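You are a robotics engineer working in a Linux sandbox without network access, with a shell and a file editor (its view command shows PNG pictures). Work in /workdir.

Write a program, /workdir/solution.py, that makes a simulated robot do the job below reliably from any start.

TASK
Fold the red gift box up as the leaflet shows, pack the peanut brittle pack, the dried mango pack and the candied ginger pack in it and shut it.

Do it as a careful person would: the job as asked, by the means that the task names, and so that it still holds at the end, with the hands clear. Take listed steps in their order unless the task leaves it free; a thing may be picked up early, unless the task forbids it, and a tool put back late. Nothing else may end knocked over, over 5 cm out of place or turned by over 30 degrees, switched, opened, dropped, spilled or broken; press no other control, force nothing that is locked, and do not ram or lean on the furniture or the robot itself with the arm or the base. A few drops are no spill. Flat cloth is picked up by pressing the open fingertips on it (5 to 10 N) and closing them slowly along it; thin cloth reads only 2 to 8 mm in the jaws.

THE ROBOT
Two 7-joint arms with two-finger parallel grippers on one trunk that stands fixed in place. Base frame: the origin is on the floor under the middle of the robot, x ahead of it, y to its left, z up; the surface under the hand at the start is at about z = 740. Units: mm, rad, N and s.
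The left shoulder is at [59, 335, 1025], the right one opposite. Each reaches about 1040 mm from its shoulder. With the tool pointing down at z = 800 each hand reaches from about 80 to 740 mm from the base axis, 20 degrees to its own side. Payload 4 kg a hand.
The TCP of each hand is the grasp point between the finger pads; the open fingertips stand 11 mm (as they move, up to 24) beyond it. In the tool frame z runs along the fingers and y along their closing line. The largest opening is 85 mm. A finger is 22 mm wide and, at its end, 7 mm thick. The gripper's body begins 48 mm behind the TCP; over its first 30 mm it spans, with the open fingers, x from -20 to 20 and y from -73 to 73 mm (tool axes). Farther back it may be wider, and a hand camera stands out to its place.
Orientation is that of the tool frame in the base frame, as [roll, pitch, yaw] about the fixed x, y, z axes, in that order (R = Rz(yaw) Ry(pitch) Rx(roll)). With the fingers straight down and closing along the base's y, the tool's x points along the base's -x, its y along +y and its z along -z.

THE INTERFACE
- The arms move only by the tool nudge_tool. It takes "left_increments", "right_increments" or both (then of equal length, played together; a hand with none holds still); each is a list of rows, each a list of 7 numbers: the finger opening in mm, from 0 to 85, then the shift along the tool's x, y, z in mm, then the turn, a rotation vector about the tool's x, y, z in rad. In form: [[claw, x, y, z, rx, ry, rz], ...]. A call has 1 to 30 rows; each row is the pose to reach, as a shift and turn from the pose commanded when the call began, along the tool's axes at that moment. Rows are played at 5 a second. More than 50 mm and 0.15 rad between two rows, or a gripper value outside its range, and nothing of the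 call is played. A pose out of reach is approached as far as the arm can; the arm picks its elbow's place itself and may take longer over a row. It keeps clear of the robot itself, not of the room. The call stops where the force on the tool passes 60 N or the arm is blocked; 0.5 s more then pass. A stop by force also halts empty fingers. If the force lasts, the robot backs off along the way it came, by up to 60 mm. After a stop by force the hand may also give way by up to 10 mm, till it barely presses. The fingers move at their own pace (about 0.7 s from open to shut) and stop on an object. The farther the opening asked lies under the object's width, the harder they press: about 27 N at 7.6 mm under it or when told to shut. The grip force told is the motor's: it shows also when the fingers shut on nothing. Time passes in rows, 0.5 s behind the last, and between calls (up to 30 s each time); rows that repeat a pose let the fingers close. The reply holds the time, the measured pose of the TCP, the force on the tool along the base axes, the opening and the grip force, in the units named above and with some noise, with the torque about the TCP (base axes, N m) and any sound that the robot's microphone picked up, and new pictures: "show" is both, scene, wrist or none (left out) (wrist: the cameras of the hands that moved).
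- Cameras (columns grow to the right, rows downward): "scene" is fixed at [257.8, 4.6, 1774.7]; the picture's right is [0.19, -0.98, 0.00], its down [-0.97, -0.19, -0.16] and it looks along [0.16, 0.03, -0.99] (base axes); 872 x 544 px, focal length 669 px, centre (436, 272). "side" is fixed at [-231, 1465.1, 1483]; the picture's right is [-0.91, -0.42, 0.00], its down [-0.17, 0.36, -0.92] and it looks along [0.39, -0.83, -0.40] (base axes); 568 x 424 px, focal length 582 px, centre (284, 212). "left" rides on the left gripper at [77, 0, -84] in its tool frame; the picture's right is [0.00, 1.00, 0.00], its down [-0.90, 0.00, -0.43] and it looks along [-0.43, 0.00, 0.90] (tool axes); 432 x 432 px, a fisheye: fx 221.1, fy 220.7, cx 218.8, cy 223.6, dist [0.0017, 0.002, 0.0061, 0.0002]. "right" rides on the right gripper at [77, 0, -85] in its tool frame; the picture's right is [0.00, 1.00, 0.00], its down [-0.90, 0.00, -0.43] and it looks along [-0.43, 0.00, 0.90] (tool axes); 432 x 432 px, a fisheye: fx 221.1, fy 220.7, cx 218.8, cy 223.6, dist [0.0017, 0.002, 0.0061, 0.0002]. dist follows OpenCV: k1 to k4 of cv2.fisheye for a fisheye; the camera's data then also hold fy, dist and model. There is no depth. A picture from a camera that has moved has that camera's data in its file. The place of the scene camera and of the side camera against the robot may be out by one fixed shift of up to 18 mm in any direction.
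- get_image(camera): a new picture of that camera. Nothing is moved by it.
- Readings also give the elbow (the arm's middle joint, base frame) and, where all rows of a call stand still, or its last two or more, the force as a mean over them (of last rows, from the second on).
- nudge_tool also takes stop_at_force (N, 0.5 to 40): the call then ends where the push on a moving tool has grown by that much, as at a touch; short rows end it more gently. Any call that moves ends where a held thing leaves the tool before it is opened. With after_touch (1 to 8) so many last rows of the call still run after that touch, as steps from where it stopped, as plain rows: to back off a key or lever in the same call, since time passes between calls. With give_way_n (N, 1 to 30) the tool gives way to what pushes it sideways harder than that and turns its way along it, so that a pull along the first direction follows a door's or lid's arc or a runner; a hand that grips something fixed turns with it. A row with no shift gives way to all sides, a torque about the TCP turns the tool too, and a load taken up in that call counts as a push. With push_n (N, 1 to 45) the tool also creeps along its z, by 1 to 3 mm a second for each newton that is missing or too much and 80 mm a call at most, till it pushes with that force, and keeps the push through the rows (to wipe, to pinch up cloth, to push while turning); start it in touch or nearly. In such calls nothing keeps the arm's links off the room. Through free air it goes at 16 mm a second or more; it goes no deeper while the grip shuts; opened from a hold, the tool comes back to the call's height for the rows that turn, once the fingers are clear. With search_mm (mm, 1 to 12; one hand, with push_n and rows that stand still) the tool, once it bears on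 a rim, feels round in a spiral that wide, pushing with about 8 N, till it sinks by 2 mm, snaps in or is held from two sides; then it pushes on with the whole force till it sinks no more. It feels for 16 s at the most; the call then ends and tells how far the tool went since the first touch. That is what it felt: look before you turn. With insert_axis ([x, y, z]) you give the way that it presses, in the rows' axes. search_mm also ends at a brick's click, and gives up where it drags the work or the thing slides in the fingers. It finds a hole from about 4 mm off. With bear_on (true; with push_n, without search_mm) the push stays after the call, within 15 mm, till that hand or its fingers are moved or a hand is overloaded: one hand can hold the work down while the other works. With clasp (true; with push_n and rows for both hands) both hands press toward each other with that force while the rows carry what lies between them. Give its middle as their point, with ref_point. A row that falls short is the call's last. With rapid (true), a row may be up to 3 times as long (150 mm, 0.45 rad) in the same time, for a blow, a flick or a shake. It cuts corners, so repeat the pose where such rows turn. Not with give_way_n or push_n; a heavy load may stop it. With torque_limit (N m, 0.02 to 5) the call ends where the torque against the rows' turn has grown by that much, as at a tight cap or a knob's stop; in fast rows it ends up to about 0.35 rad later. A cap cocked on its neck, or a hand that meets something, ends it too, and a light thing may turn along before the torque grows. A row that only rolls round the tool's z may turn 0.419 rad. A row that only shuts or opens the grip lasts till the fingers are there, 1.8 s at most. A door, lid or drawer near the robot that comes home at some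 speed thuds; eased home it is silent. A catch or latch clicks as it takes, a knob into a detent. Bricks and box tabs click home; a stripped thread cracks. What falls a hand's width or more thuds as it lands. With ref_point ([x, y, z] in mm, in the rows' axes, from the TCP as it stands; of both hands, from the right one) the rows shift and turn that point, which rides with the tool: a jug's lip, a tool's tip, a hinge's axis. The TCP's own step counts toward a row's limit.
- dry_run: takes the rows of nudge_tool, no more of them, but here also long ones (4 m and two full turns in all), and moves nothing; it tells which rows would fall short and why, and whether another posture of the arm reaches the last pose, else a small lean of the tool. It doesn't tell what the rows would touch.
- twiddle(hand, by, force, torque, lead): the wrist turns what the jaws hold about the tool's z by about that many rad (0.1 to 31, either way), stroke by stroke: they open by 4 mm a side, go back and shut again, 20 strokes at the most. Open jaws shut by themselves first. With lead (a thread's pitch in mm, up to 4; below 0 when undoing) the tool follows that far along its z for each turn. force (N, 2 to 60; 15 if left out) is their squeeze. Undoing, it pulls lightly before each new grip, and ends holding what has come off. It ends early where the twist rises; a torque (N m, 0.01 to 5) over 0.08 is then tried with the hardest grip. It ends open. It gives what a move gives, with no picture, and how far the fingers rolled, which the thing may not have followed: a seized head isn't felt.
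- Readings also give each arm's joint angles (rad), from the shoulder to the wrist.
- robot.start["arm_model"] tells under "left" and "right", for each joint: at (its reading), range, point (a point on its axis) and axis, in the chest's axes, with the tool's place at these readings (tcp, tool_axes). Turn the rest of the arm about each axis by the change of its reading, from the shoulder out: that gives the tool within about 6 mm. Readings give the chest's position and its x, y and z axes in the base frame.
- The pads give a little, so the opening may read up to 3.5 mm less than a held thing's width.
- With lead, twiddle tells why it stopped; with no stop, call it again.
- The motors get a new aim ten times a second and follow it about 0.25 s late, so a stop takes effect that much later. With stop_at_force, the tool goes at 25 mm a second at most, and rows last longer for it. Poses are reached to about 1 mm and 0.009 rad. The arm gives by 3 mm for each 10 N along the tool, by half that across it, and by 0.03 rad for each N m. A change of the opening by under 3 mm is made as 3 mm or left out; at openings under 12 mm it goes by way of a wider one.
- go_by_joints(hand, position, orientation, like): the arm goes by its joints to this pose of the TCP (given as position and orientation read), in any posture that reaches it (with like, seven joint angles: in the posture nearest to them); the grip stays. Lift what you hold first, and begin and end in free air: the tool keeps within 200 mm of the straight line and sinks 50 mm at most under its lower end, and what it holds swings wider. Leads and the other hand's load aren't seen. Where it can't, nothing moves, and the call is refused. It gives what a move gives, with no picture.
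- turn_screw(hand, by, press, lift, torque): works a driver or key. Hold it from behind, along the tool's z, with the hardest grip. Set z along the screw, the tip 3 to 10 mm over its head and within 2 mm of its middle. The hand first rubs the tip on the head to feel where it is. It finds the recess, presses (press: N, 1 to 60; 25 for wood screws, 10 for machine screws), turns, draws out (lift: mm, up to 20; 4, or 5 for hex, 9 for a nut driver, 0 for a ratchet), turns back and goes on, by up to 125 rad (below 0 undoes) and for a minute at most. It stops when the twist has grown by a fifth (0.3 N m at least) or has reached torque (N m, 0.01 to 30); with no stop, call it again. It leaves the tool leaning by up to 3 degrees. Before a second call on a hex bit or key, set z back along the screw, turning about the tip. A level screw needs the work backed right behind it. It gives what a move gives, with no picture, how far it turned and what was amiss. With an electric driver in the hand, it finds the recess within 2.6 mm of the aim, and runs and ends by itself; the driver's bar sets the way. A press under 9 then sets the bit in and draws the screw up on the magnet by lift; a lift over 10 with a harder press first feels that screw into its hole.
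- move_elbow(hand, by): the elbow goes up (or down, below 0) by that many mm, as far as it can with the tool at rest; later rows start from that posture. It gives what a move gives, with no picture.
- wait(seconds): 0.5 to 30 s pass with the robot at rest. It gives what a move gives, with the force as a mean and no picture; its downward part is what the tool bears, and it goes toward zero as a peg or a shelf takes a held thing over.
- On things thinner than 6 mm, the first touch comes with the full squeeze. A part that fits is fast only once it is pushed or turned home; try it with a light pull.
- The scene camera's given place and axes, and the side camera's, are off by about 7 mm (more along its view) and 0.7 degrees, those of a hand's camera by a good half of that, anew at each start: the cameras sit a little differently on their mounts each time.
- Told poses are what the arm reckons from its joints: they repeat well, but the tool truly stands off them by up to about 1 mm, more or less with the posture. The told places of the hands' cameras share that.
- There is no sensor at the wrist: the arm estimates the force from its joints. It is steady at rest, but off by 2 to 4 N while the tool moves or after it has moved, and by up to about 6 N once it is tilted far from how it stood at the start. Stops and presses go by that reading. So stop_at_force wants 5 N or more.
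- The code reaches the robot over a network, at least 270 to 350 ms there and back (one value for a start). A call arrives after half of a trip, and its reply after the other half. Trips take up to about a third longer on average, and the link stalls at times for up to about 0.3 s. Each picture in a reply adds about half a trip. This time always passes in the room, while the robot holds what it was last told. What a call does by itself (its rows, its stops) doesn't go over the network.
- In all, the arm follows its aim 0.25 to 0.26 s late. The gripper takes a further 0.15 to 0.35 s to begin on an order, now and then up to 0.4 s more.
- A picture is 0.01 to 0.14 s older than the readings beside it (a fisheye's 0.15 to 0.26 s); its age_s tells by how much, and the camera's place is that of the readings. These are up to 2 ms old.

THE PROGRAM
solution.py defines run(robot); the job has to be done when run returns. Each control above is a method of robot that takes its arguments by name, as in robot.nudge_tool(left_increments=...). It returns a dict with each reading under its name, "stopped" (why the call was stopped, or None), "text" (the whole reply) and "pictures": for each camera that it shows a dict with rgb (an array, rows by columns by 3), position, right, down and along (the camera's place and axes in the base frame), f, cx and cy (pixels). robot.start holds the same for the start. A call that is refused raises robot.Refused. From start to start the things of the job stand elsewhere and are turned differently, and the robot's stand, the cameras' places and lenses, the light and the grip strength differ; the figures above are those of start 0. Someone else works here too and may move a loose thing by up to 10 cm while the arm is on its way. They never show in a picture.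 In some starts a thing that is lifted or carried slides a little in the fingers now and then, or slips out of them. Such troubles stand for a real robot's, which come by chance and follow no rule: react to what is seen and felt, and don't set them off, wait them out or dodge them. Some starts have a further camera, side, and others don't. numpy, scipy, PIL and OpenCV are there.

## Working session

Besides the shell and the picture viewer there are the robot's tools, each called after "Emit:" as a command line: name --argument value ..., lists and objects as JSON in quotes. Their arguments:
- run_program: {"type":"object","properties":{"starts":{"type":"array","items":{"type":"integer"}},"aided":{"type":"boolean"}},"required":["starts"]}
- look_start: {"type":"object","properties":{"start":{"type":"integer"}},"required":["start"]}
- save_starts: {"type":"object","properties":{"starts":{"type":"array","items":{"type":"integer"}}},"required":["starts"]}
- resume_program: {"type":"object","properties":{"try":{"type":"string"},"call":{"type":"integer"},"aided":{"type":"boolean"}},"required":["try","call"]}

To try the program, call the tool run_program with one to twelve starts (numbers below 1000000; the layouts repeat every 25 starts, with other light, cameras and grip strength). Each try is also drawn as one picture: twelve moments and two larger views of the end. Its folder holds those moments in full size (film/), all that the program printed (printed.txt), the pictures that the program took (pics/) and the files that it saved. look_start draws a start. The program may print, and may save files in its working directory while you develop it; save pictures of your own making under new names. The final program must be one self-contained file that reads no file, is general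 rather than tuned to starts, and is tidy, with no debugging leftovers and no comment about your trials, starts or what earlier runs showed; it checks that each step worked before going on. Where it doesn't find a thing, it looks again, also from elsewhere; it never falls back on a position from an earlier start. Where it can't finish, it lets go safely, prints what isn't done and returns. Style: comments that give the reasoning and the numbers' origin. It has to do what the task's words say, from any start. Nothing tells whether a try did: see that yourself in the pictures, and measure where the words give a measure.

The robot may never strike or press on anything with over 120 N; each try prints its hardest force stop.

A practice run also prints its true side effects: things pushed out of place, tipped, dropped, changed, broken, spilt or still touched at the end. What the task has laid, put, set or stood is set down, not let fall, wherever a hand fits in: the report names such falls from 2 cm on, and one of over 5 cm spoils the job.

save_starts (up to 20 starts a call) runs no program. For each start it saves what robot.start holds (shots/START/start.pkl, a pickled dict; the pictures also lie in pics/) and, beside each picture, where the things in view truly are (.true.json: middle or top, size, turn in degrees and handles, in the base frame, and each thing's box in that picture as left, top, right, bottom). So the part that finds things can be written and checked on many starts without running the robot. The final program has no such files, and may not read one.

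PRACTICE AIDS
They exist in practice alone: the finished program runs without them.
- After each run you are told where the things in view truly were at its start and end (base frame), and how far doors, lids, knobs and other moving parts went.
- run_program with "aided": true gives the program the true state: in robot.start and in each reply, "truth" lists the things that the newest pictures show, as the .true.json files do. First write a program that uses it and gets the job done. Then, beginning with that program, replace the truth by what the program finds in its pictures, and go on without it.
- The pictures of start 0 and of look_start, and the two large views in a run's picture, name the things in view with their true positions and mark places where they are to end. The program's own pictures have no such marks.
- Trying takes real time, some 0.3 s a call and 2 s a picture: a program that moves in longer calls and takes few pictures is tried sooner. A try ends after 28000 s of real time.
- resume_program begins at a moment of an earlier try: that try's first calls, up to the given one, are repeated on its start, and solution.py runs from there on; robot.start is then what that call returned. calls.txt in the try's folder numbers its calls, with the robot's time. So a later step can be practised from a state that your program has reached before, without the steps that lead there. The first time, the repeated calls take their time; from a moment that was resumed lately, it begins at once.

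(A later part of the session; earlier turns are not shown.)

Emit:
run_program --starts '[30,34,8,10,11,12,14,15]' --aided true

```text
start 30: the program ran to its end; ended at 814 s after 428 calls; force stops 0; side effects: none; picture: runs/043_start30/film.png
truly, at the start (base frame, mm): red gift box middle [461.0, 304.0, 741.0], turned 179.0 degrees; peanut brittle pack middle [481.0, -108.0, 758.0], turned -159.0 degrees; red gift box inside top [461.0, 303.0, 743.0], turned 179.0 degrees; dried mango pack middle [508.0, -181.0, 758.0], turned -159.0 degrees; candied ginger pack middle [536.0, -254.0, 758.0], turned -159.0 degrees; red gift box back wall middle [459.0, 206.0, 741.0], turned to -0.0 degrees (shut 90.0, open 0.0); red gift box left back ear middle [575.0, 205.0, 741.0], turned to 0.0 degrees (shut 90.0, open 0.0); red gift box left side middle [576.0, 302.0, 741.0], turned to 0.0 degrees (shut 90.0, open 0.0); red gift box lid middle [458.0, 113.0, 741.0], turned to -0.0 degrees (shut 90.0, open 0.0); red gift box right back ear middle [344.0, 208.0, 741.0], turned to 0.0 degrees (shut 90.0, open 0.0); red gift box right side middle [345.0, 306.0, 741.0], turned to 0.0 degrees (shut 90.0, open 0.0); red gift box front wall middle [462.0, 403.0, 741.0], turned to -0.0 degrees (shut 90.0, open 0.0); red gift box left lid wing middle [563.0, 108.0, 741.0], turned to 0.0 degrees (shut 90.0, open 0.0); red gift box wall top middle [463.0, 430.0, 741.0], turned to -0.0 degrees (shut 90.0, open 0.0); red gift box left front ear middle [578.0, 402.0, 741.0], turned to -0.0 degrees (shut 90.0, open 0.0); gift box leaflet middle [749.0, 218.0, 873.0], turned -79.0 degrees
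truly, at the end (base frame, mm): red gift box middle [434.0, 286.0, 741.0], turned -180.0 degrees; peanut brittle pack middle [485.0, 276.0, 753.0], turned -91.0 degrees; red gift box inside top [434.0, 284.0, 743.0], turned -180.0 degrees; dried mango pack middle [443.0, 277.0, 753.0], turned -91.0 degrees; candied ginger pack middle [379.0, 276.0, 753.0], turned -89.0 degrees; red gift box right front ear middle [371.0, 356.0, 766.0], turned to 89.6 degrees (shut 90.0, open 0.0); red gift box wall top middle [434.0, 357.0, 790.0], turned to 84.3 degrees (shut 90.0, open 0.0); red gift box front wall middle [434.0, 360.0, 766.0], turned to 89.4 degrees (shut 90.0, open 0.0); red gift box inner wall middle [434.0, 353.0, 767.0], turned to 94.8 degrees (shut 90.0, open 0.0); red gift box lid flap middle [434.0, 348.0, 769.0], turned to 86.6 degrees (shut 90.0, open 0.0); red gift box right back ear middle [369.0, 215.0, 766.0], turned to 89.4 degrees (shut 90.0, open 0.0); red gift box back wall middle [434.0, 210.0, 766.0], turned to 87.4 degrees (shut 90.0, open 0.0); red gift box left front ear middle [496.0, 357.0, 766.0], turned to 89.6 degrees (shut 90.0, open 0.0); red gift box right side middle [342.0, 285.0, 766.0], turned to 89.5 degrees (shut 90.0, open 0.0); red gift box left back ear middle [499.0, 215.0, 766.0], turned to 89.4 degrees (shut 90.0, open 0.0); red gift box right lid wing middle [349.0, 281.0, 771.0], turned to 95.9 degrees (shut 90.0, open 0.0)
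truly, parts that move: red gift box back wall turns from 90 (shut) to 0 (open) degrees: -0 at the start, -0.9 to 90.5 on the way, 87.4 at the end; red gift box left back ear turns from 90 (shut) to 0 (open) degrees: 0 at the start, -75.5 to 147.8 on the way, 89.4 at the end; red gift box left side turns from 90 (shut) to 0 (open) degrees: 0 at the start, 0 to 159.9 on the way, 88.8 at the end; red gift box lid turns from 90 (shut) to 0 (open) degrees: -0 at the start, -2 to 93 on the way, 93 at the end; red gift box right back ear turns from 90 (shut) to 0 (open) degrees: 0 at the start, -75 to 147.5 on the way, 89.4 at the end; red gift box right side turns from 90 (shut) to 0 (open) degrees: 0 at the start, 0 to 159.7 on the way, 89.5 at the end; red gift box front wall turns from 90 (shut) to 0 (open) degrees: -0 at the start, -0.1 to 90.6 on the way, 89.4 at the end; red gift box left lid wing turns from 90 (shut) to 0 (open) degrees: 0 at the start, 0 to 167.7 on the way, 96.7 at the end

start 34: the program ran to its end; ended at 773 s after 412 calls; force stops 0; side effects: none; picture: runs/043_start34/film.png
truly, at the start (base frame, mm): red gift box middle [392.0, 239.0, 741.0], turned 163.0 degrees; peanut brittle pack middle [439.0, -139.0, 758.0], turned -176.0 degrees; red gift box inside top [392.0, 238.0, 743.0], turned 163.0 degrees; dried mango pack middle [444.0, -216.0, 758.0], turned -176.0 degrees; candied ginger pack middle [449.0, -294.0, 758.0], turned -176.0 degrees; gift box leaflet middle [660.0, 81.0, 873.0], turned -99.0 degrees; sweets board middle [444.0, -216.0, 744.0], turned -176.0 degrees; red gift box left back ear middle [474.0, 112.0, 741.0], turned to 0.0 degrees (shut 90.0, open 0.0); red gift box left lid wing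 middle [436.0, 23.0, 741.0], turned to 0.0 degrees (shut 90.0, open 0.0); red gift box back wall middle [363.0, 146.0, 741.0], turned to -0.0 degrees (shut 90.0, open 0.0); red gift box left side middle [503.0, 205.0, 741.0], turned to 0.0 degrees (shut 90.0, open 0.0); red gift box lid middle [336.0, 57.0, 741.0], turned to -0.0 degrees (shut 90.0, open 0.0); yellow t-shirt middle [691.0, -317.0, 772.0], its own corners (two of the hem, then the upper outer ends) [[589.0, -344.0, 742.0], [678.0, -358.0, 741.0], [764.0, -389.0, 743.0], [653.0, -223.0, 741.0]], the middle of its top edge [787.0, -283.0, 749.0], 23% lying open; red gift box lid flap middle [310.0, -28.0, 741.0], turned to 0.0 degrees (shut 90.0, open 0.0); red gift box right back ear middle [253.0, 180.0, 741.0], turned to 0.0 degrees (shut 90.0, open 0.0); red gift box right lid wing middle [235.0, 85.0, 741.0], turned to 0.0 degrees (shut 90.0, open 0.0)
truly, at the end (base frame, mm): red gift box middle [391.0, 258.0, 741.0], turned 169.0 degrees; peanut brittle pack middle [441.0, 240.0, 753.0], turned -102.0 degrees; red gift box inside top [391.0, 256.0, 743.0], turned 169.0 degrees; dried mango pack middle [400.0, 252.0, 753.0], turned -102.0 degrees; candied ginger pack middle [335.0, 265.0, 753.0], turned -101.0 degrees; red gift box right front ear middle [343.0, 340.0, 766.0], turned to 89.6 degrees (shut 90.0, open 0.0); red gift box wall top middle [405.0, 328.0, 790.0], turned to 84.9 degrees (shut 90.0, open 0.0); red gift box front wall middle [405.0, 331.0, 766.0], turned to 89.4 degrees (shut 90.0, open 0.0); red gift box inner wall middle [404.0, 324.0, 766.0], turned to 94.3 degrees (shut 90.0, open 0.0); red gift box lid flap middle [403.0, 320.0, 763.0], turned to 87.2 degrees (shut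 90.0, open 0.0); red gift box right back ear middle [314.0, 201.0, 766.0], turned to 89.6 degrees (shut 90.0, open 0.0); red gift box back wall middle [377.0, 185.0, 766.0], turned to 89.8 degrees (shut 90.0, open 0.0); red gift box left front ear middle [466.0, 316.0, 766.0], turned to 89.6 degrees (shut 90.0, open 0.0); red gift box right side middle [301.0, 276.0, 766.0], turned to 89.5 degrees (shut 90.0, open 0.0); red gift box right lid wing middle [307.0, 271.0, 768.0], turned to 96.4 degrees (shut 90.0, open 0.0); red gift box left back ear middle [441.0, 176.0, 766.0], turned to 89.6 degrees (shut 90.0, open 0.0)
truly, parts that move: red gift box left back ear turns from 90 (shut) to 0 (open) degrees: 0 at the start, -74.9 to 147.1 on the way, 89.6 at the end; red gift box left lid wing turns from 90 (shut) to 0 (open) degrees: 0 at the start, 0 to 164.8 on the way, 95.2 at the end; red gift box back wall turns from 90 (shut) to 0 (open) degrees: -0 at the start, -0.9 to 90.5 on the way, 89.8 at the end; red gift box left side turns from 90 (shut) to 0 (open) degrees: 0 at the start, 0 to 159.7 on the way, 89.5 at the end; red gift box lid turns from 90 (shut) to 0 (open) degrees: -0 at the start, -2.3 to 92.9 on the way, 92.9 at the end; red gift box lid flap turns from 90 (shut) to 0 (open) degrees: 0 at the start, -3.9 to 130.5 on the way, 87.2 at the end; red gift box right back ear turns from 90 (shut) to 0 (open) degrees: 0 at the start, -75.1 to 149.3 on the way, 89.6 at the end; red gift box right lid wing turns from 90 (shut) to 0 (open) degrees: 0 at the start, 0 to 166.6 on the way, 96.4 at the end

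start 8: the program ran to its end; ended at 754 s after 405 calls; force stops 0; side effects: none; picture: runs/043_start8/film.png
truly, at the start (base frame, mm): red gift box middle [399.0, 265.0, 741.0], turned 162.0 degrees; peanut brittle pack middle [421.0, -294.0, 758.0], turned 17.0 degrees; red gift box inside top [398.0, 263.0, 743.0], turned 162.0 degrees; dried mango pack middle [398.0, -219.0, 758.0], turned 17.0 degrees; candied ginger pack middle [376.0, -144.0, 758.0], turned 17.0 degrees; gift box leaflet middle [679.0, 132.0, 873.0], turned -95.0 degrees; red gift box left side middle [509.0, 230.0, 741.0], turned to 0.0 degrees (shut 90.0, open 0.0); sweets board middle [398.0, -219.0, 744.0], turned 17.0 degrees; red gift box left back ear middle [479.0, 137.0, 741.0], turned to 0.0 degrees (shut 90.0, open 0.0); red gift box left front ear middle [539.0, 325.0, 741.0], turned to -0.0 degrees (shut 90.0, open 0.0); red gift box back wall middle [369.0, 171.0, 741.0], turned to -0.0 degrees (shut 90.0, open 0.0); yellow t-shirt middle [691.0, -317.0, 772.0], its own corners (two of the hem, then the upper outer ends) [[589.0, -344.0, 742.0], [678.0, -358.0, 741.0], [764.0, -389.0, 743.0], [653.0, -223.0, 741.0]], the middle of its top edge [787.0, -283.0, 749.0], 23% lying open; red gift box front wall middle [428.0, 359.0, 741.0], turned to -0.0 degrees (shut 90.0, open 0.0); red gift box left lid wing middle [440.0, 48.0, 741.0], turned to 0.0 degrees (shut 90.0, open 0.0); red gift box wall top middle [437.0, 385.0, 741.0], turned to -0.0 degrees (shut 90.0, open 0.0); red gift box lid middle [341.0, 83.0, 741.0], turned to -0.0 degrees (shut 90.0, open 0.0)
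truly, at the end (base frame, mm): red gift box middle [396.0, 265.0, 741.0], turned 162.0 degrees; peanut brittle pack middle [442.0, 240.0, 753.0], turned 72.0 degrees; red gift box inside top [396.0, 264.0, 743.0], turned 162.0 degrees; dried mango pack middle [403.0, 257.0, 753.0], turned 72.0 degrees; candied ginger pack middle [342.0, 275.0, 753.0], turned 72.0 degrees; red gift box right front ear middle [359.0, 352.0, 766.0], turned to 89.6 degrees (shut 90.0, open 0.0); red gift box wall top middle [418.0, 333.0, 790.0], turned to 83.8 degrees (shut 90.0, open 0.0); red gift box front wall middle [419.0, 336.0, 766.0], turned to 89.4 degrees (shut 90.0, open 0.0); red gift box inner wall middle [417.0, 329.0, 767.0], turned to 95.3 degrees (shut 90.0, open 0.0); red gift box lid flap middle [416.0, 325.0, 769.0], turned to 86.7 degrees (shut 90.0, open 0.0); red gift box right back ear middle [313.0, 218.0, 766.0], turned to 89.4 degrees (shut 90.0, open 0.0); red gift box back wall middle [373.0, 194.0, 766.0], turned to 87.4 degrees (shut 90.0, open 0.0); red gift box left front ear middle [478.0, 314.0, 766.0], turned to 89.6 degrees (shut 90.0, open 0.0); red gift box right side middle [309.0, 294.0, 766.0], turned to 89.5 degrees (shut 90.0, open 0.0); red gift box right lid wing middle [314.0, 288.0, 771.0], turned to 95.8 degrees (shut 90.0, open 0.0); red gift box left back ear middle [436.0, 178.0, 766.0], turned to 89.4 degrees (shut 90.0, open 0.0)
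truly, parts that move: red gift box left side turns from 90 (shut) to 0 (open) degrees: 0 at the start, 0 to 160 on the way, 89.5 at the end; red gift box left back ear turns from 90 (shut) to 0 (open) degrees: 0 at the start, -75.9 to 148.5 on the way, 89.4 at the end; red gift box left front ear turns from 90 (shut) to 0 (open) degrees: -0 at the start, -75.9 to 150.6 on the way, 89.6 at the end; red gift box back wall turns from 90 (shut) to 0 (open) degrees: -0 at the start, -0.9 to 90.6 on the way, 87.4 at the end; red gift box front wall turns from 90 (shut) to 0 (open) degrees: -0 at the start, -0.1 to 90.6 on the way, 89.4 at the end; red gift box left lid wing turns from 90 (shut) to 0 (open) degrees: 0 at the start, 0 to 163.1 on the way, 94 at the end; red gift box wall top turns from 90 (shut) to 0 (open) degrees: -0 at the start, -0 to 84 on the way, 83.8 at the end; red gift box lid turns from 90 (shut) to 0 (open) degrees: -0 at the start, -2.2 to 92.9 on the way, 92.9 at the end

start 10: the program ran to its end; ended at 785 s after 413 calls; force stops 0; side effects: none; picture: runs/043_start10/film.png
truly, at the start (base frame, mm): red gift box middle [408.0, 193.0, 741.0], turned -176.0 degrees; peanut brittle pack middle [485.0, -330.0, 758.0], turned 39.0 degrees; red gift box inside top [408.0, 191.0, 743.0], turned -176.0 degrees; dried mango pack middle [436.0, -269.0, 758.0], turned 39.0 degrees; candied ginger pack middle [388.0, -208.0, 758.0], turned 39.0 degrees; red gift box left side middle [523.0, 202.0, 741.0], turned to 0.0 degrees (shut 90.0, open 0.0); sweets board middle [436.0, -269.0, 744.0], turned 39.0 degrees; red gift box left front ear middle [516.0, 302.0, 741.0], turned to -0.0 degrees (shut 90.0, open 0.0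); gift box leaflet middle [709.0, 102.0, 873.0], turned -98.0 degrees; red gift box left back ear middle [531.0, 105.0, 741.0], turned to 0.0 degrees (shut 90.0, open 0.0); red gift box front wall middle [400.0, 291.0, 741.0], turned to -0.0 degrees (shut 90.0, open 0.0); red gift box back wall middle [415.0, 95.0, 741.0], turned to -0.0 degrees (shut 90.0, open 0.0); red gift box wall top middle [398.0, 318.0, 741.0], turned to -0.0 degrees (shut 90.0, open 0.0); red gift box lid flap middle [429.0, -86.0, 741.0], turned to 0.0 degrees (shut 90.0, open 0.0); red gift box inner wall middle [396.0, 345.0, 741.0], turned to 0.0 degrees (shut 90.0, open 0.0); red gift box left lid wing middle [528.0, 7.0, 741.0], turned to 0.0 degrees (shut 90.0, open 0.0)
truly, at the end (base frame, mm): red gift box middle [421.0, 199.0, 741.0], turned -178.0 degrees; peanut brittle pack middle [471.0, 192.0, 753.0], turned 93.0 degrees; red gift box inside top [421.0, 198.0, 743.0], turned -178.0 degrees; dried mango pack middle [428.0, 194.0, 753.0], turned 93.0 degrees; candied ginger pack middle [365.0, 191.0, 753.0], turned 92.0 degrees; red gift box right front ear middle [355.0, 268.0, 766.0], turned to 89.6 degrees (shut 90.0, open 0.0); red gift box wall top middle [418.0, 270.0, 790.0], turned to 83.9 degrees (shut 90.0, open 0.0); red gift box front wall middle [418.0, 274.0, 766.0], turned to 89.4 degrees (shut 90.0, open 0.0); red gift box inner wall middle [418.0, 266.0, 767.0], turned to 95.2 degrees (shut 90.0, open 0.0); red gift box lid flap middle [418.0, 262.0, 769.0], turned to 86.6 degrees (shut 90.0, open 0.0); red gift box right back ear middle [359.0, 126.0, 766.0], turned to 89.4 degrees (shut 90.0, open 0.0); red gift box back wall middle [424.0, 124.0, 766.0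], turned to 87.4 degrees (shut 90.0, open 0.0); red gift box left front ear middle [480.0, 273.0, 766.0], turned to 89.6 degrees (shut 90.0, open 0.0); red gift box right side middle [329.0, 196.0, 766.0], turned to 89.5 degrees (shut 90.0, open 0.0); red gift box left back ear middle [488.0, 131.0, 766.0], turned to 89.4 degrees (shut 90.0, open 0.0); red gift box right lid wing middle [335.0, 192.0, 771.0], turned to 94.8 degrees (shut 90.0, open 0.0)
truly, parts that move: red gift box left side turns from 90 (shut) to 0 (open) degrees: 0 at the start, 0 to 160.2 on the way, 88.8 at the end; red gift box left front ear turns from 90 (shut) to 0 (open) degrees: -0 at the start, -76.4 to 149.1 on the way, 89.6 at the end; red gift box left back ear turns from 90 (shut) to 0 (open) degrees: 0 at the start, -76.4 to 145.3 on the way, 89.4 at the end; red gift box front wall turns from 90 (shut) to 0 (open) degrees: -0 at the start, -0.1 to 90.6 on the way, 89.4 at the end; red gift box back wall turns from 90 (shut) to 0 (open) degrees: -0 at the start, -0.9 to 90.5 on the way, 87.4 at the end; red gift box wall top turns from 90 (shut) to 0 (open) degrees: -0 at the start, -1.1 to 84.5 on the way, 83.9 at the end; red gift box lid flap turns from 90 (shut) to 0 (open) degrees: 0 at the start, -3.5 to 130.2 on the way, 86.6 at the end; red gift box inner wall turns from 90 (shut) to 0 (open) degrees: 0 at the start, 0 to 123.6 on the way, 95.2 at the end

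start 11: the program ran to its end; ended at 409 s after 226 calls; force stops 0; side effects: none; picture: runs/043_start11/film.png
truly, at the start (base frame, mm): red gift box middle [508.0, 188.0, 741.0], turned -160.0 degrees; peanut brittle pack middle [481.0, -170.0, 758.0], turned 151.0 degrees; red gift box inside top [509.0, 186.0, 743.0], turned -160.0 degrees; dried mango pack middle [443.0, -239.0, 758.0], turned 151.0 degrees; candied ginger pack middle [405.0, -307.0, 758.0], turned 151.0 degrees; red gift box front wall middle [474.0, 280.0, 741.0], turned to -0.0 degrees (shut 90.0, open 0.0); red gift box wall top middle [464.0, 306.0, 741.0], turned to -0.0 degrees (shut 90.0, open 0.0); red gift box left side middle [617.0, 228.0, 741.0], turned to 0.0 degrees (shut 90.0, open 0.0); red gift box right side middle [400.0, 148.0, 741.0], turned to 0.0 degrees (shut 90.0, open 0.0); red gift box inner wall middle [455.0, 331.0, 741.0], turned to 0.0 degrees (shut 90.0, open 0.0); red gift box back wall middle [543.0, 96.0, 741.0], turned to -0.0 degrees (shut 90.0, open 0.0); red gift box left front ear middle [582.0, 322.0, 741.0], turned to -0.0 degrees (shut 90.0, open 0.0); red gift box right front ear middle [365.0, 241.0, 741.0], turned to -0.0 degrees (shut 90.0, open 0.0); sweets board middle [443.0, -239.0, 744.0], turned 151.0 degrees; red gift box left back ear middle [651.0, 137.0, 741.0], turned to 0.0 degrees (shut 90.0, open 0.0); red gift box right back ear middle [434.0, 56.0, 741.0], turned to 0.0 degrees (shut 90.0, open 0.0)
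truly, at the end (base frame, mm): red gift box middle [512.0, 218.0, 742.0], turned 178.0 degrees; peanut brittle pack middle [481.0, -170.0, 758.0], turned 151.0 degrees; red gift box inside top [512.0, 216.0, 743.0], turned 178.0 degrees; dried mango pack middle [443.0, -239.0, 758.0], turned 151.0 degrees; candied ginger pack middle [405.0, -307.0, 758.0], turned 151.0 degrees; red gift box inner wall middle [517.0, 345.0, 799.0], turned to 17.9 degrees (shut 90.0, open 0.0); red gift box wall top middle [517.0, 330.0, 776.0], turned to 0.3 degrees (shut 90.0, open 0.0); red gift box right front ear middle [451.0, 295.0, 768.0], turned to 81.9 degrees (shut 90.0, open 0.0); red gift box right back ear middle [443.0, 146.0, 767.0], turned to 82.1 degrees (shut 90.0, open 0.0); red gift box front wall middle [516.0, 310.0, 758.0], turned to 41.9 degrees (shut 90.0, open 0.0); red gift box right lid wing middle [399.0, 28.0, 742.0], turned to 0.1 degrees (shut 90.0, open 0.0); red gift box lid middle [505.0, 27.0, 741.0], turned to -0.0 degrees (shut 90.0, open 0.0); red gift box back wall middle [508.0, 120.0, 742.0], turned to 0.0 degrees (shut 90.0, open 0.0); red gift box left front ear middle [579.0, 290.0, 767.0], turned to 83.2 degrees (shut 90.0, open 0.0); red gift box right side middle [419.0, 222.0, 766.0], turned to 85.6 degrees (shut 90.0, open 0.0); red gift box left back ear middle [576.0, 141.0, 767.0], turned to 82.0 degrees (shut 90.0, open 0.0)
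truly, parts that move: red gift box front wall turns from 90 (shut) to 0 (open) degrees: -0 at the start, -0.1 to 79.6 on the way, 41.9 at the end; red gift box wall top turns from 90 (shut) to 0 (open) degrees: -0 at the start, -0 to 10.5 on the way, 0.3 at the end; red gift box left side turns from 90 (shut) to 0 (open) degrees: 0 at the start, 0 to 159.1 on the way, 86.5 at the end; red gift box right side turns from 90 (shut) to 0 (open) degrees: 0 at the start, 0 to 160 on the way, 85.6 at the end; red gift box inner wall turns from 90 (shut) to 0 (open) degrees: 0 at the start, 0 to 50.2 on the way, 17.9 at the end; red gift box back wall turns from 90 (shut) to 0 (open) degrees: -0 at the start, -0 to 1.3 on the way, 0 at the end; red gift box left front ear turns from 90 (shut) to 0 (open) degrees: -0 at the start, -73.1 to 150.6 on the way, 83.2 at the end; red gift box right front ear turns from 90 (shut) to 0 (open) degrees: -0 at the start, -76 to 147.1 on the way, 81.9 at the end

start 12: the program ran to its end; ended at 801 s after 414 calls; force stops 0; side effects: none; picture: runs/043_start12/film.png
truly, at the start (base frame, mm): red gift box middle [476.0, 207.0, 741.0], turned 161.0 degrees; peanut brittle pack middle [551.0, -323.0, 758.0], turned 33.0 degrees; red gift box inside top [476.0, 205.0, 743.0], turned 161.0 degrees; dried mango pack middle [508.0, -257.0, 758.0], turned 33.0 degrees; candied ginger pack middle [466.0, -191.0, 758.0], turned 33.0 degrees; sweets board middle [508.0, -257.0, 744.0], turned 33.0 degrees; red gift box back wall middle [445.0, 114.0, 741.0], turned to -0.0 degrees (shut 90.0, open 0.0); red gift box lid flap middle [386.0, -58.0, 741.0], turned to 0.0 degrees (shut 90.0, open 0.0); red gift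 box right back ear middle [336.0, 152.0, 741.0], turned to 0.0 degrees (shut 90.0, open 0.0); red gift box lid middle [414.0, 26.0, 741.0], turned to -0.0 degrees (shut 90.0, open 0.0); red gift box left lid wing middle [513.0, -11.0, 741.0], turned to 0.0 degrees (shut 90.0, open 0.0); red gift box left back ear middle [554.0, 77.0, 741.0], turned to 0.0 degrees (shut 90.0, open 0.0); red gift box right side middle [367.0, 244.0, 741.0], turned to 0.0 degrees (shut 90.0, open 0.0); red gift box right lid wing middle [314.0, 57.0, 741.0], turned to 0.0 degrees (shut 90.0, open 0.0); red gift box left side middle [586.0, 169.0, 741.0], turned to 0.0 degrees (shut 90.0, open 0.0); red gift box front wall middle [508.0, 300.0, 741.0], turned to -0.0 degrees (shut 90.0, open 0.0)
truly, at the end (base frame, mm): red gift box middle [482.0, 197.0, 741.0], turned 176.0 degrees; peanut brittle pack middle [532.0, 183.0, 753.0], turned 86.0 degrees; red gift box inside top [482.0, 195.0, 743.0], turned 176.0 degrees; dried mango pack middle [490.0, 188.0, 753.0], turned 86.0 degrees; candied ginger pack middle [424.0, 194.0, 753.0], turned 86.0 degrees; red gift box right front ear middle [425.0, 272.0, 766.0], turned to 89.6 degrees (shut 90.0, open 0.0); red gift box wall top middle [487.0, 268.0, 790.0], turned to 84.5 degrees (shut 90.0, open 0.0); red gift box front wall middle [487.0, 271.0, 766.0], turned to 89.4 degrees (shut 90.0, open 0.0); red gift box inner wall middle [487.0, 264.0, 767.0], turned to 94.6 degrees (shut 90.0, open 0.0); red gift box lid flap middle [487.0, 259.0, 770.0], turned to 87.2 degrees (shut 90.0, open 0.0); red gift box right back ear middle [412.0, 131.0, 766.0], turned to 89.4 degrees (shut 90.0, open 0.0); red gift box back wall middle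 [476.0, 122.0, 766.0], turned to 87.4 degrees (shut 90.0, open 0.0); red gift box left front ear middle [550.0, 263.0, 766.0], turned to 89.6 degrees (shut 90.0, open 0.0); red gift box right side middle [390.0, 204.0, 766.0], turned to 89.5 degrees (shut 90.0, open 0.0); red gift box right lid wing middle [397.0, 199.0, 772.0], turned to 97.6 degrees (shut 90.0, open 0.0); red gift box left back ear middle [541.0, 121.0, 766.0], turned to 89.4 degrees (shut 90.0, open 0.0)
truly, parts that move: red gift box back wall turns from 90 (shut) to 0 (open) degrees: -0 at the start, -0.9 to 90.5 on the way, 87.4 at the end; red gift box lid flap turns from 90 (shut) to 0 (open) degrees: 0 at the start, -3.5 to 129.6 on the way, 87.2 at the end; red gift box right back ear turns from 90 (shut) to 0 (open) degrees: 0 at the start, -74.9 to 147.1 on the way, 89.4 at the end; red gift box lid turns from 90 (shut) to 0 (open) degrees: -0 at the start, -1.9 to 92.4 on the way, 92.4 at the end; red gift box left lid wing turns from 90 (shut) to 0 (open) degrees: 0 at the start, 0 to 166.2 on the way, 96.3 at the end; red gift box left back ear turns from 90 (shut) to 0 (open) degrees: 0 at the start, -74.7 to 147.7 on the way, 89.4 at the end; red gift box right side turns from 90 (shut) to 0 (open) degrees: 0 at the start, 0 to 159.7 on the way, 89.5 at the end; red gift box right lid wing turns from 90 (shut) to 0 (open) degrees: 0 at the start, 0 to 168 on the way, 97.6 at the end

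start 14: the program ran to its end; ended at 867 s after 459 calls; force stops 0; side effects: none; picture: runs/043_start14/film.png
truly, at the start (base frame, mm): red gift box middle [436.0, 214.0, 741.0], turned 160.0 degrees; peanut brittle pack middle [365.0, -211.0, 758.0], turned -83.0 degrees; red gift box inside top [435.0, 212.0, 743.0], turned 160.0 degrees; dried mango pack middle [442.0, -201.0, 758.0], turned -83.0 degrees; candied ginger pack middle [520.0, -191.0, 758.0], turned -83.0 degrees; red gift box back wall middle [403.0, 122.0, 741.0], turned to -0.0 degrees (shut 90.0, open 0.0); sweets board middle [442.0, -201.0, 744.0], turned -83.0 degrees; red gift box left back ear middle [512.0, 83.0, 741.0], turned to 0.0 degrees (shut 90.0, open 0.0); red gift box left side middle [545.0, 175.0, 741.0], turned to 0.0 degrees (shut 90.0, open 0.0); red gift box right back ear middle [294.0, 161.0, 741.0], turned to 0.0 degrees (shut 90.0, open 0.0); red gift box right side middle [327.0, 253.0, 741.0], turned to -0.0 degrees (shut 90.0, open 0.0); red gift box lid middle [371.0, 34.0, 741.0], turned to -0.0 degrees (shut 90.0, open 0.0); red gift box front wall middle [469.0, 307.0, 741.0], turned to -0.0 degrees (shut 90.0, open 0.0); red gift box left lid wing middle [469.0, -4.0, 741.0], turned to 0.0 degrees (shut 90.0, open 0.0); red gift box wall top middle [478.0, 332.0, 741.0], turned to -0.0 degrees (shut 90.0, open 0.0); red gift box left front ear middle [578.0, 269.0, 741.0], turned to -0.0 degrees (shut 90.0, open 0.0)
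truly, at the end (base frame, mm): red gift box middle [505.0, 208.0, 741.0], turned 165.0 degrees; peanut brittle pack middle [550.0, 183.0, 753.0], turned -106.0 degrees; red gift box inside top [505.0, 207.0, 743.0], turned 165.0 degrees; dried mango pack middle [510.0, 197.0, 753.0], turned -106.0 degrees; candied ginger pack middle [448.0, 213.0, 753.0], turned -105.0 degrees; red gift box right front ear middle [464.0, 293.0, 766.0], turned to 89.6 degrees (shut 90.0, open 0.0); red gift box wall top middle [524.0, 277.0, 790.0], turned to 82.8 degrees (shut 90.0, open 0.0); red gift box front wall middle [525.0, 280.0, 766.0], turned to 89.4 degrees (shut 90.0, open 0.0); red gift box inner wall middle [523.0, 273.0, 767.0], turned to 96.3 degrees (shut 90.0, open 0.0); red gift box lid flap middle [522.0, 269.0, 775.0], turned to 88.6 degrees (shut 90.0, open 0.0); red gift box right back ear middle [424.0, 157.0, 766.0], turned to 89.4 degrees (shut 90.0, open 0.0); red gift box back wall middle [485.0, 136.0, 766.0], turned to 87.2 degrees (shut 90.0, open 0.0); red gift box left front ear middle [584.0, 260.0, 766.0], turned to 89.6 degrees (shut 90.0, open 0.0); red gift box right side middle [417.0, 233.0, 766.0], turned to 89.5 degrees (shut 90.0, open 0.0); red gift box right lid wing middle [422.0, 228.0, 774.0], turned to 94.7 degrees (shut 90.0, open 0.0); red gift box left back ear middle [549.0, 123.0, 766.0], turned to 89.4 degrees (shut 90.0, open 0.0)
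truly, parts that move: red gift box back wall turns from 90 (shut) to 0 (open) degrees: -0 at the start, -0.9 to 90.6 on the way, 87.2 at the end; red gift box left back ear turns from 90 (shut) to 0 (open) degrees: 0 at the start, -74.3 to 146.3 on the way, 89.4 at the end; red gift box left side turns from 90 (shut) to 0 (open) degrees: 0 at the start, 0 to 159.5 on the way, 88.7 at the end; red gift box right back ear turns from 90 (shut) to 0 (open) degrees: 0 at the start, -74.9 to 148 on the way, 89.4 at the end; red gift box right side turns from 90 (shut) to 0 (open) degrees: -0 at the start, -0 to 159.7 on the way, 89.5 at the end; red gift box lid turns from 90 (shut) to 0 (open) degrees: -0 at the start, -2 to 92.2 on the way, 90.7 at the end; red gift box front wall turns from 90 (shut) to 0 (open) degrees: -0 at the start, -0.1 to 90.6 on the way, 89.4 at the end; red gift box left lid wing turns from 90 (shut) to 0 (open) degrees: 0 at the start, 0 to 166.8 on the way, 96.4 at the end

start 15: the program ran to its end; ended at 788 s after 414 calls; force stops 0; side effects: none; picture: runs/043_start15/film.png
truly, at the start (base frame, mm): red gift box middle [481.0, 146.0, 741.0], turned -168.0 degrees; peanut brittle pack middle [420.0, -390.0, 758.0], turned -39.0 degrees; red gift box inside top [482.0, 144.0, 743.0], turned -168.0 degrees; dried mango pack middle [469.0, -330.0, 758.0], turned -39.0 degrees; candied ginger pack middle [518.0, -269.0, 758.0], turned -39.0 degrees; sweets board middle [469.0, -330.0, 744.0], turned -39.0 degrees; red gift box right side middle [368.0, 123.0, 741.0], turned to 0.0 degrees (shut 90.0, open 0.0); red gift box back wall middle [501.0, 50.0, 741.0], turned to -0.0 degrees (shut 90.0, open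 0.0); red gift box right back ear middle [388.0, 27.0, 741.0], turned to 0.0 degrees (shut 90.0, open 0.0); yellow t-shirt middle [741.0, -417.0, 772.0], its own corners (two of the hem, then the upper outer ends) [[639.0, -444.0, 742.0], [728.0, -458.0, 741.0], [814.0, -489.0, 743.0], [703.0, -323.0, 741.0]], the middle of its top edge [837.0, -383.0, 749.0], 23% lying open; red gift box front wall middle [462.0, 242.0, 741.0], turned to -0.0 degrees (shut 90.0, open 0.0); red gift box right front ear middle [348.0, 221.0, 741.0], turned to -0.0 degrees (shut 90.0, open 0.0); red gift box lid flap middle [537.0, -128.0, 741.0], turned to 0.0 degrees (shut 90.0, open 0.0); red gift box wall top middle [456.0, 269.0, 741.0], turned to -0.0 degrees (shut 90.0, open 0.0); red gift box left side middle [595.0, 169.0, 741.0], turned to 0.0 degrees (shut 90.0, open 0.0); red gift box lid middle [520.0, -41.0, 741.0], turned to -0.0 degrees (shut 90.0, open 0.0)
truly, at the end (base frame, mm): red gift box middle [458.0, 150.0, 741.0], turned -167.0 degrees; peanut brittle pack middle [511.0, 154.0, 753.0], turned -77.0 degrees; red gift box inside top [458.0, 149.0, 743.0], turned -167.0 degrees; dried mango pack middle [469.0, 148.0, 753.0], turned -77.0 degrees; candied ginger pack middle [405.0, 133.0, 753.0], turned -77.0 degrees; red gift box right front ear middle [381.0, 205.0, 766.0], turned to 89.6 degrees (shut 90.0, open 0.0); red gift box wall top middle [442.0, 219.0, 790.0], turned to 88.5 degrees (shut 90.0, open 0.0); red gift box front wall middle [441.0, 222.0, 766.0], turned to 89.4 degrees (shut 90.0, open 0.0); red gift box inner wall middle [442.0, 216.0, 766.0], turned to 90.7 degrees (shut 90.0, open 0.0); red gift box lid flap middle [443.0, 211.0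, 767.0], turned to 85.9 degrees (shut 90.0, open 0.0); red gift box right back ear middle [412.0, 66.0, 766.0], turned to 89.4 degrees (shut 90.0, open 0.0); red gift box back wall middle [475.0, 77.0, 766.0], turned to 87.5 degrees (shut 90.0, open 0.0); red gift box left front ear middle [502.0, 234.0, 766.0], turned to 89.6 degrees (shut 90.0, open 0.0); red gift box left back ear middle [537.0, 96.0, 766.0], turned to 89.4 degrees (shut 90.0, open 0.0); red gift box right side middle [369.0, 129.0, 766.0], turned to 89.6 degrees (shut 90.0, open 0.0); red gift box right lid wing middle [376.0, 126.0, 770.0], turned to 96.2 degrees (shut 90.0, open 0.0)
truly, parts that move: red gift box right side turns from 90 (shut) to 0 (open) degrees: 0 at the start, 0 to 160.1 on the way, 89.6 at the end; red gift box back wall turns from 90 (shut) to 0 (open) degrees: -0 at the start, -0.8 to 90.5 on the way, 87.5 at the end; red gift box right back ear turns from 90 (shut) to 0 (open) degrees: 0 at the start, -76.2 to 148.5 on the way, 89.4 at the end; red gift box front wall turns from 90 (shut) to 0 (open) degrees: -0 at the start, -0.1 to 90.6 on the way, 89.4 at the end; red gift box right front ear turns from 90 (shut) to 0 (open) degrees: -0 at the start, -76.3 to 146.4 on the way, 89.6 at the end; red gift box lid flap turns from 90 (shut) to 0 (open) degrees: 0 at the start, -4.5 to 131.1 on the way, 85.9 at the end; red gift box wall top turns from 90 (shut) to 0 (open) degrees: -0 at the start, -0.8 to 90.3 on the way, 88.5 at the end; red gift box left side turns from 90 (shut) to 0 (open) degrees: 0 at the start, 0 to 159.9 on the way, 89.6 at the end
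```

```bash
cd /workdir; cut -c1-170 runs/043_start11/log.txt | tail -32; for s in 30 34 8 10 12 14 15; do echo "## $s"; grep -E '^[a-z].*: |slide|out of reach|leant|FAILED|DONE' runs/043_start$s/log.txt | cut -c1-130; grep -c pressed runs/043_start$s/log.txt; done
```

```text
 c123 t260 cost0.01 mv2 e0.0,0.0,0.1 Ffe=81/83 Nfe=83/82
  . pinched c143 e [-0.5 -0.7  0.2] tilt 0 ('F', [-1, 0, 2], [0, -1, 1]) iw=30 wt=5 Nbe=82 Fbe=82 fw=3 Ns=88 Fs=88 Ffe=83 Nfe=82
  . pulled c146 e [-0.1 -0.4  0.1] tilt 1 ('F', [2, 2, -3], [0, 0, 1]) iw=18 wt=2 fw=79 Ffe=88 Nfe=88 Ns=86
 c152 t308 cost0.01 mv2 e-0.4,-0.0,-0.0 fw=42/42 iw=16/18
  TEXT c162 roll_inner_wall the left forearm leant on something, up to 69 N
  STOP c162 roll_inner_wall 4 (left hand): the arm was blocked
locking the front wall: stopped in row 4 (left hand): the arm was blocked
  TEXT c163 lift_off the left forearm leant on something, up to 5 N
 c166 t326 cost0.01 mv1 e-0.2,-0.1,0.1 iw=22/18
  TEXT c177 roll_inner_wall the left forearm leant on something, up to 66 N
  STOP c177 roll_inner_wall 4 (left hand): the arm was blocked
locking the front wall: stopped in row 4 (left hand): the arm was blocked
  TEXT c178 lift_off the left forearm leant on something, up to 9 N
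 c181 t346 cost0.01 mv1 e-0.2,0.2,0.2 
  TEXT c192 roll_inner_wall the left forearm leant on something, up to 48 N
  STOP c192 roll_inner_wall 4 (left hand): the arm was blocked
locking the front wall: stopped in row 4 (left hand): the arm was blocked
  TEXT c193 lift_off the left forearm leant on something, up to 10 N
 c196 t366 cost0.01 mv0 e-0.2,0.1,0.3 Nfe=89/82
  TEXT c207 roll_inner_wall the left forearm leant on something, up to 28 N
  TEXT c208 roll_inner_wall the left forearm leant on something, up to 38 N
  STOP c208 roll_inner_wall 2 (left hand): the arm was blocked
locking the front wall: stopped in row 2 (left hand): the arm was blocked
  TEXT c209 lift_off the left forearm leant on something, up to 16 N
 c212 t389 cost0.01 mv1 e-0.0,-0.4,0.1 
  TEXT c222 roll_inner_wall the left forearm leant on something, up to 53 N
  STOP c222 roll_inner_wall 4 (left hand): the arm was blocked
locking the front wall: stopped in row 4 (left hand): the arm was blocked
  TEXT c223 lift_off the left forearm leant on something, up to 17 N
 c226 t407 cost0.01 mv1 e-0.2,-0.0,0.0 Ffe=88/83
FAILED Failed('locking the front wall')
end c226 t407 elbow (646.9, 'raise_front_wall') end 689.0
## 30
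 slide [460.4 303.1  -0.7] [-32.  -20.    0.9] slack -22
  TEXT c362 raise_elbow left hand out of reach, approached as far as the arm can: row 1
DONE
3
## 34
 slide [391.5 239.8 -17.3] [-4.  20.  10.9] slack -6
  TEXT c346 raise_elbow left hand out of reach, approached as far as the arm can: row 1
DONE
2
## 8
  TEXT c339 raise_elbow left hand out of reach, approached as far as the arm can: row 1
DONE
2
## 10
 slide [407.4 192.2   4.7] [16.  10.  -7.3] slack -6
  TEXT c347 raise_elbow left hand out of reach, approached as far as the arm can: row 1
DONE
2
## 12
 slide [476.  205.5 -18.8] [  4.  -10.   15.8] slack -30
  TEXT c348 raise_elbow left hand out of reach, approached as far as the arm can: row 1
DONE
2
## 14
 slide [434.1 212.8 -19.5] [76.   0.   4.8] slack -75
  TEXT c393 raise_elbow left hand out of reach, approached as far as the arm can: row 1
DONE
4
## 15
 slide [481.7 145.8  11.4] [-28.    0.    0.9] slack -12
  TEXT c348 raise_elbow left hand out of reach, approached as far as the arm can: row 1
DONE
2
```

```bash
cd /workdir; grep -A22 "STOP c162" runs/043_start11/dbg.txt | grep -E "left_(position|orient|joint|elbow|contact)|leant" | cut -c1-200; head -12 runs/043_start11/log.txt | cut -c1-150; ls runs/043_start11/film | head -30; ls shots | head -40
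```

```text
left_position: [552.7, 405.7, 827.2]
left_orientation: [2.219, -0.005, -0.049]
left_contact_force: [-1.2, 1.9, 1.6]
left_joint angles: [-0.876, 1.182, -0.66, 1.237, -0.195, 1.319, 0.576]
left_elbow: [303.2, 632.1, 1188.1]
the left forearm leant on something, up to 69 N
box [508.8 187.9  20.4] 1 board [ 443.6 -237.5  769.4] e [-0.5  0.2  0.2] slack -43
 slide [508.8 187.9  20.4] [  0.   30.  -35.4] slack -43
 c25 t57 cost0.01 mv126 e-0.1,-0.2,0.0 
 slide [508.5 215.2   1.2] [  0.    0.  -16.2] slack -2
 c35 t72 cost0.01 mv104 e-0.4,0.0,0.3 
 c59 t124 cost0.01 mv6 e0.0,0.1,0.2 Fs=85 Ffe=-39/-40 Fbe=-41
 c81 t173 cost0.01 mv5 e0.1,-0.1,-0.0 Ns=85/83 Nfe=-42/-42 Nbe=-43/-42
 c102 t215 cost0.01 mv2 e-0.1,0.2,0.2 Fbe=83/82 Ns=89/87 Nbe=85/82
 c123 t260 cost0.01 mv2 e0.0,0.0,0.1 Ffe=81/83 Nfe=83/82
  . pinched c143 e [-0.5 -0.7  0.2] tilt 0 ('F', [-1, 0, 2], [0, -1, 1]) iw=30 wt=5 Nbe=82 Fbe=82 fw=3 Ns=88 Fs=88 Ffe=83 Nfe=82
  . pulled c146 e [-0.1 -0.4  0.1] tilt 1 ('F', [2, 2, -3], [0, 0, 1]) iw=18 wt=2 fw=79 Ffe=88 Nfe=88 Ns=86
 c152 t308 cost0.01 mv2 e-0.4,-0.0,-0.0 fw=42/42 iw=16/18
00_0s.png
01_32s.png
02_57s.png
03_83s.png
04_99s.png
05_125s.png
06_147s.png
07_192s.png
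08_228s.png
09_286s.png
10_339s.png
11_409s.png
0
1
10
11
12
13
14
15
16
17
18
19
2
20
21
22
23
24
25
26
27
28
29
3
4
5
6
7
8
9
```

View /workdir/runs/043_start11/film.png

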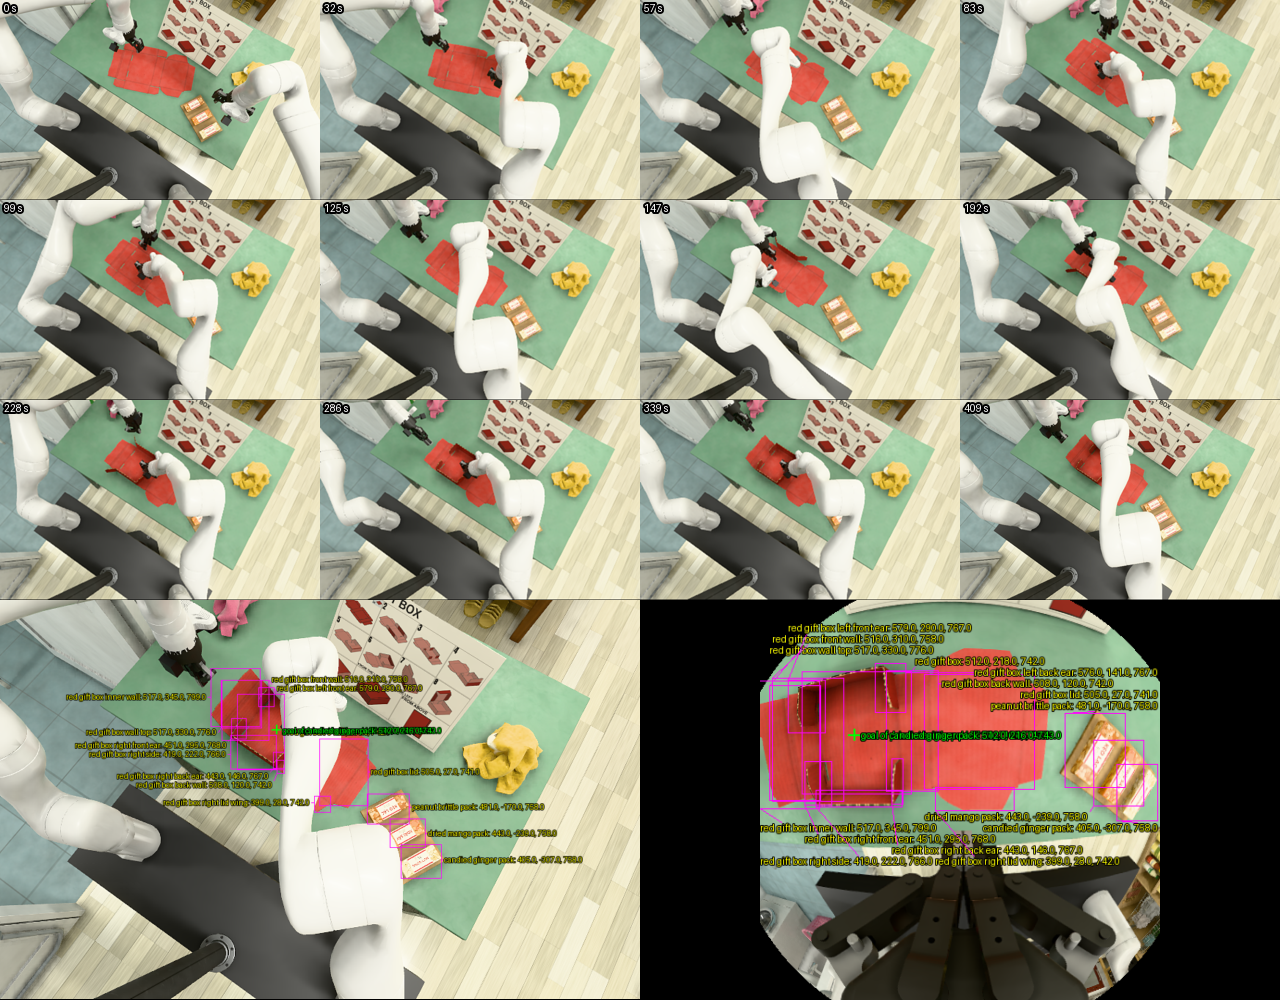

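```bash
cd /workdir; ls shots/11/pics; python3 - <<'EOF'
import cv2,glob,numpy as np
ims=[]
for s in (11,2,13,16,5,1):
    f=glob.glob(f'shots/{s}/pics/*scene.png')[0]; im=cv2.resize(cv2.imread(f),(654,408)); cv2.putText(im,str(s),(600,400),0,1,(0,0,255),2); ims.append(im)
cv2.imwrite('scratch/m.png',np.vstack([np.hstack(ims[i:i+2]) for i in (0,2,4)]))
EOF
for d in runs/04[03]_start* runs/039_start* runs/036_start*; do echo $d $(tail -1 $d/log.txt | cut -d' ' -f4-) $(grep -c leant $d/log.txt); done; grep -h leant runs/03*/log.txt | cut -d' ' -f5- | sort | uniq -c | head
```

```text
000_left.json
000_left.png
000_left.true.json
000_right.json
000_right.png
000_right.true.json
000_scene.json
000_scene.png
000_scene.true.json
000_side.json
000_side.png
000_side.true.json
runs/040_start1 elbow (657.1, 'raise_front_wall') end 692.0 0
runs/040_start13 elbow (486.1, 'shut_lid') end 590.0 0
runs/040_start16 elbow (499.1, 'survey') end 740.0 0
runs/040_start3 elbow (598.2, 'raise_front_wall') end 590.0 0
runs/040_start5 elbow (637.8, 'raise_front_wall') end 788.0 0
runs/040_start6 elbow (583.1, 'roll_inner_wall') end 689.0 0
runs/040_start7 elbow (612.9, 'raise_front_wall') end 737.0 0
runs/040_start9 elbow (592.0, 'raise_front_wall') end 737.0 0
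runs/043_start10 elbow (619.2, 'roll_inner_wall') end 689.0 0
runs/043_start11 elbow (646.9, 'raise_front_wall') end 689.0 11
runs/043_start12 elbow (594.0, 'raise_front_wall') end 686.0 0
runs/043_start14 elbow (595.1, 'raise_front_wall') end 737.0 0
runs/043_start15 elbow (599.9, 'raise_front_wall') end 641.0 0
runs/043_start30 elbow (634.0, 'raise_front_wall') end 788.0 0
runs/043_start34 elbow (600.0, 'raise_front_wall') end 740.0 0
runs/043_start8 elbow (584.0, 'raise_front_wall') end 737.0 0
runs/039_start2 elbow (546.0, 'shut_lid') end 785.0 0
runs/039_start21 elbow (602.1, 'raise_front_wall') end 740.0 0
runs/039_start4 elbow (550.9, 'shut_lid') end 740.0 0
runs/039_start5 elbow (637.0, 'raise_front_wall') end 788.0 0
runs/036_start0 0
runs/036_start13 10
runs/036_start2 7
runs/036_start20 0
runs/036_start21 0
runs/036_start22 0
      1 the left forearm leant on something, up to 17 N
      1 the left forearm leant on something, up to 21 N
      1 the left forearm leant on something, up to 24 N
      1 the left forearm leant on something, up to 26 N
      1 the left forearm leant on something, up to 27 N
      1 the left forearm leant on something, up to 30 N
      1 the left forearm leant on something, up to 33 N
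      1 the left forearm leant on something, up to 34 N
      1 the left forearm leant on something, up to 35 N
      1 the left forearm leant on something, up to 39 N
```

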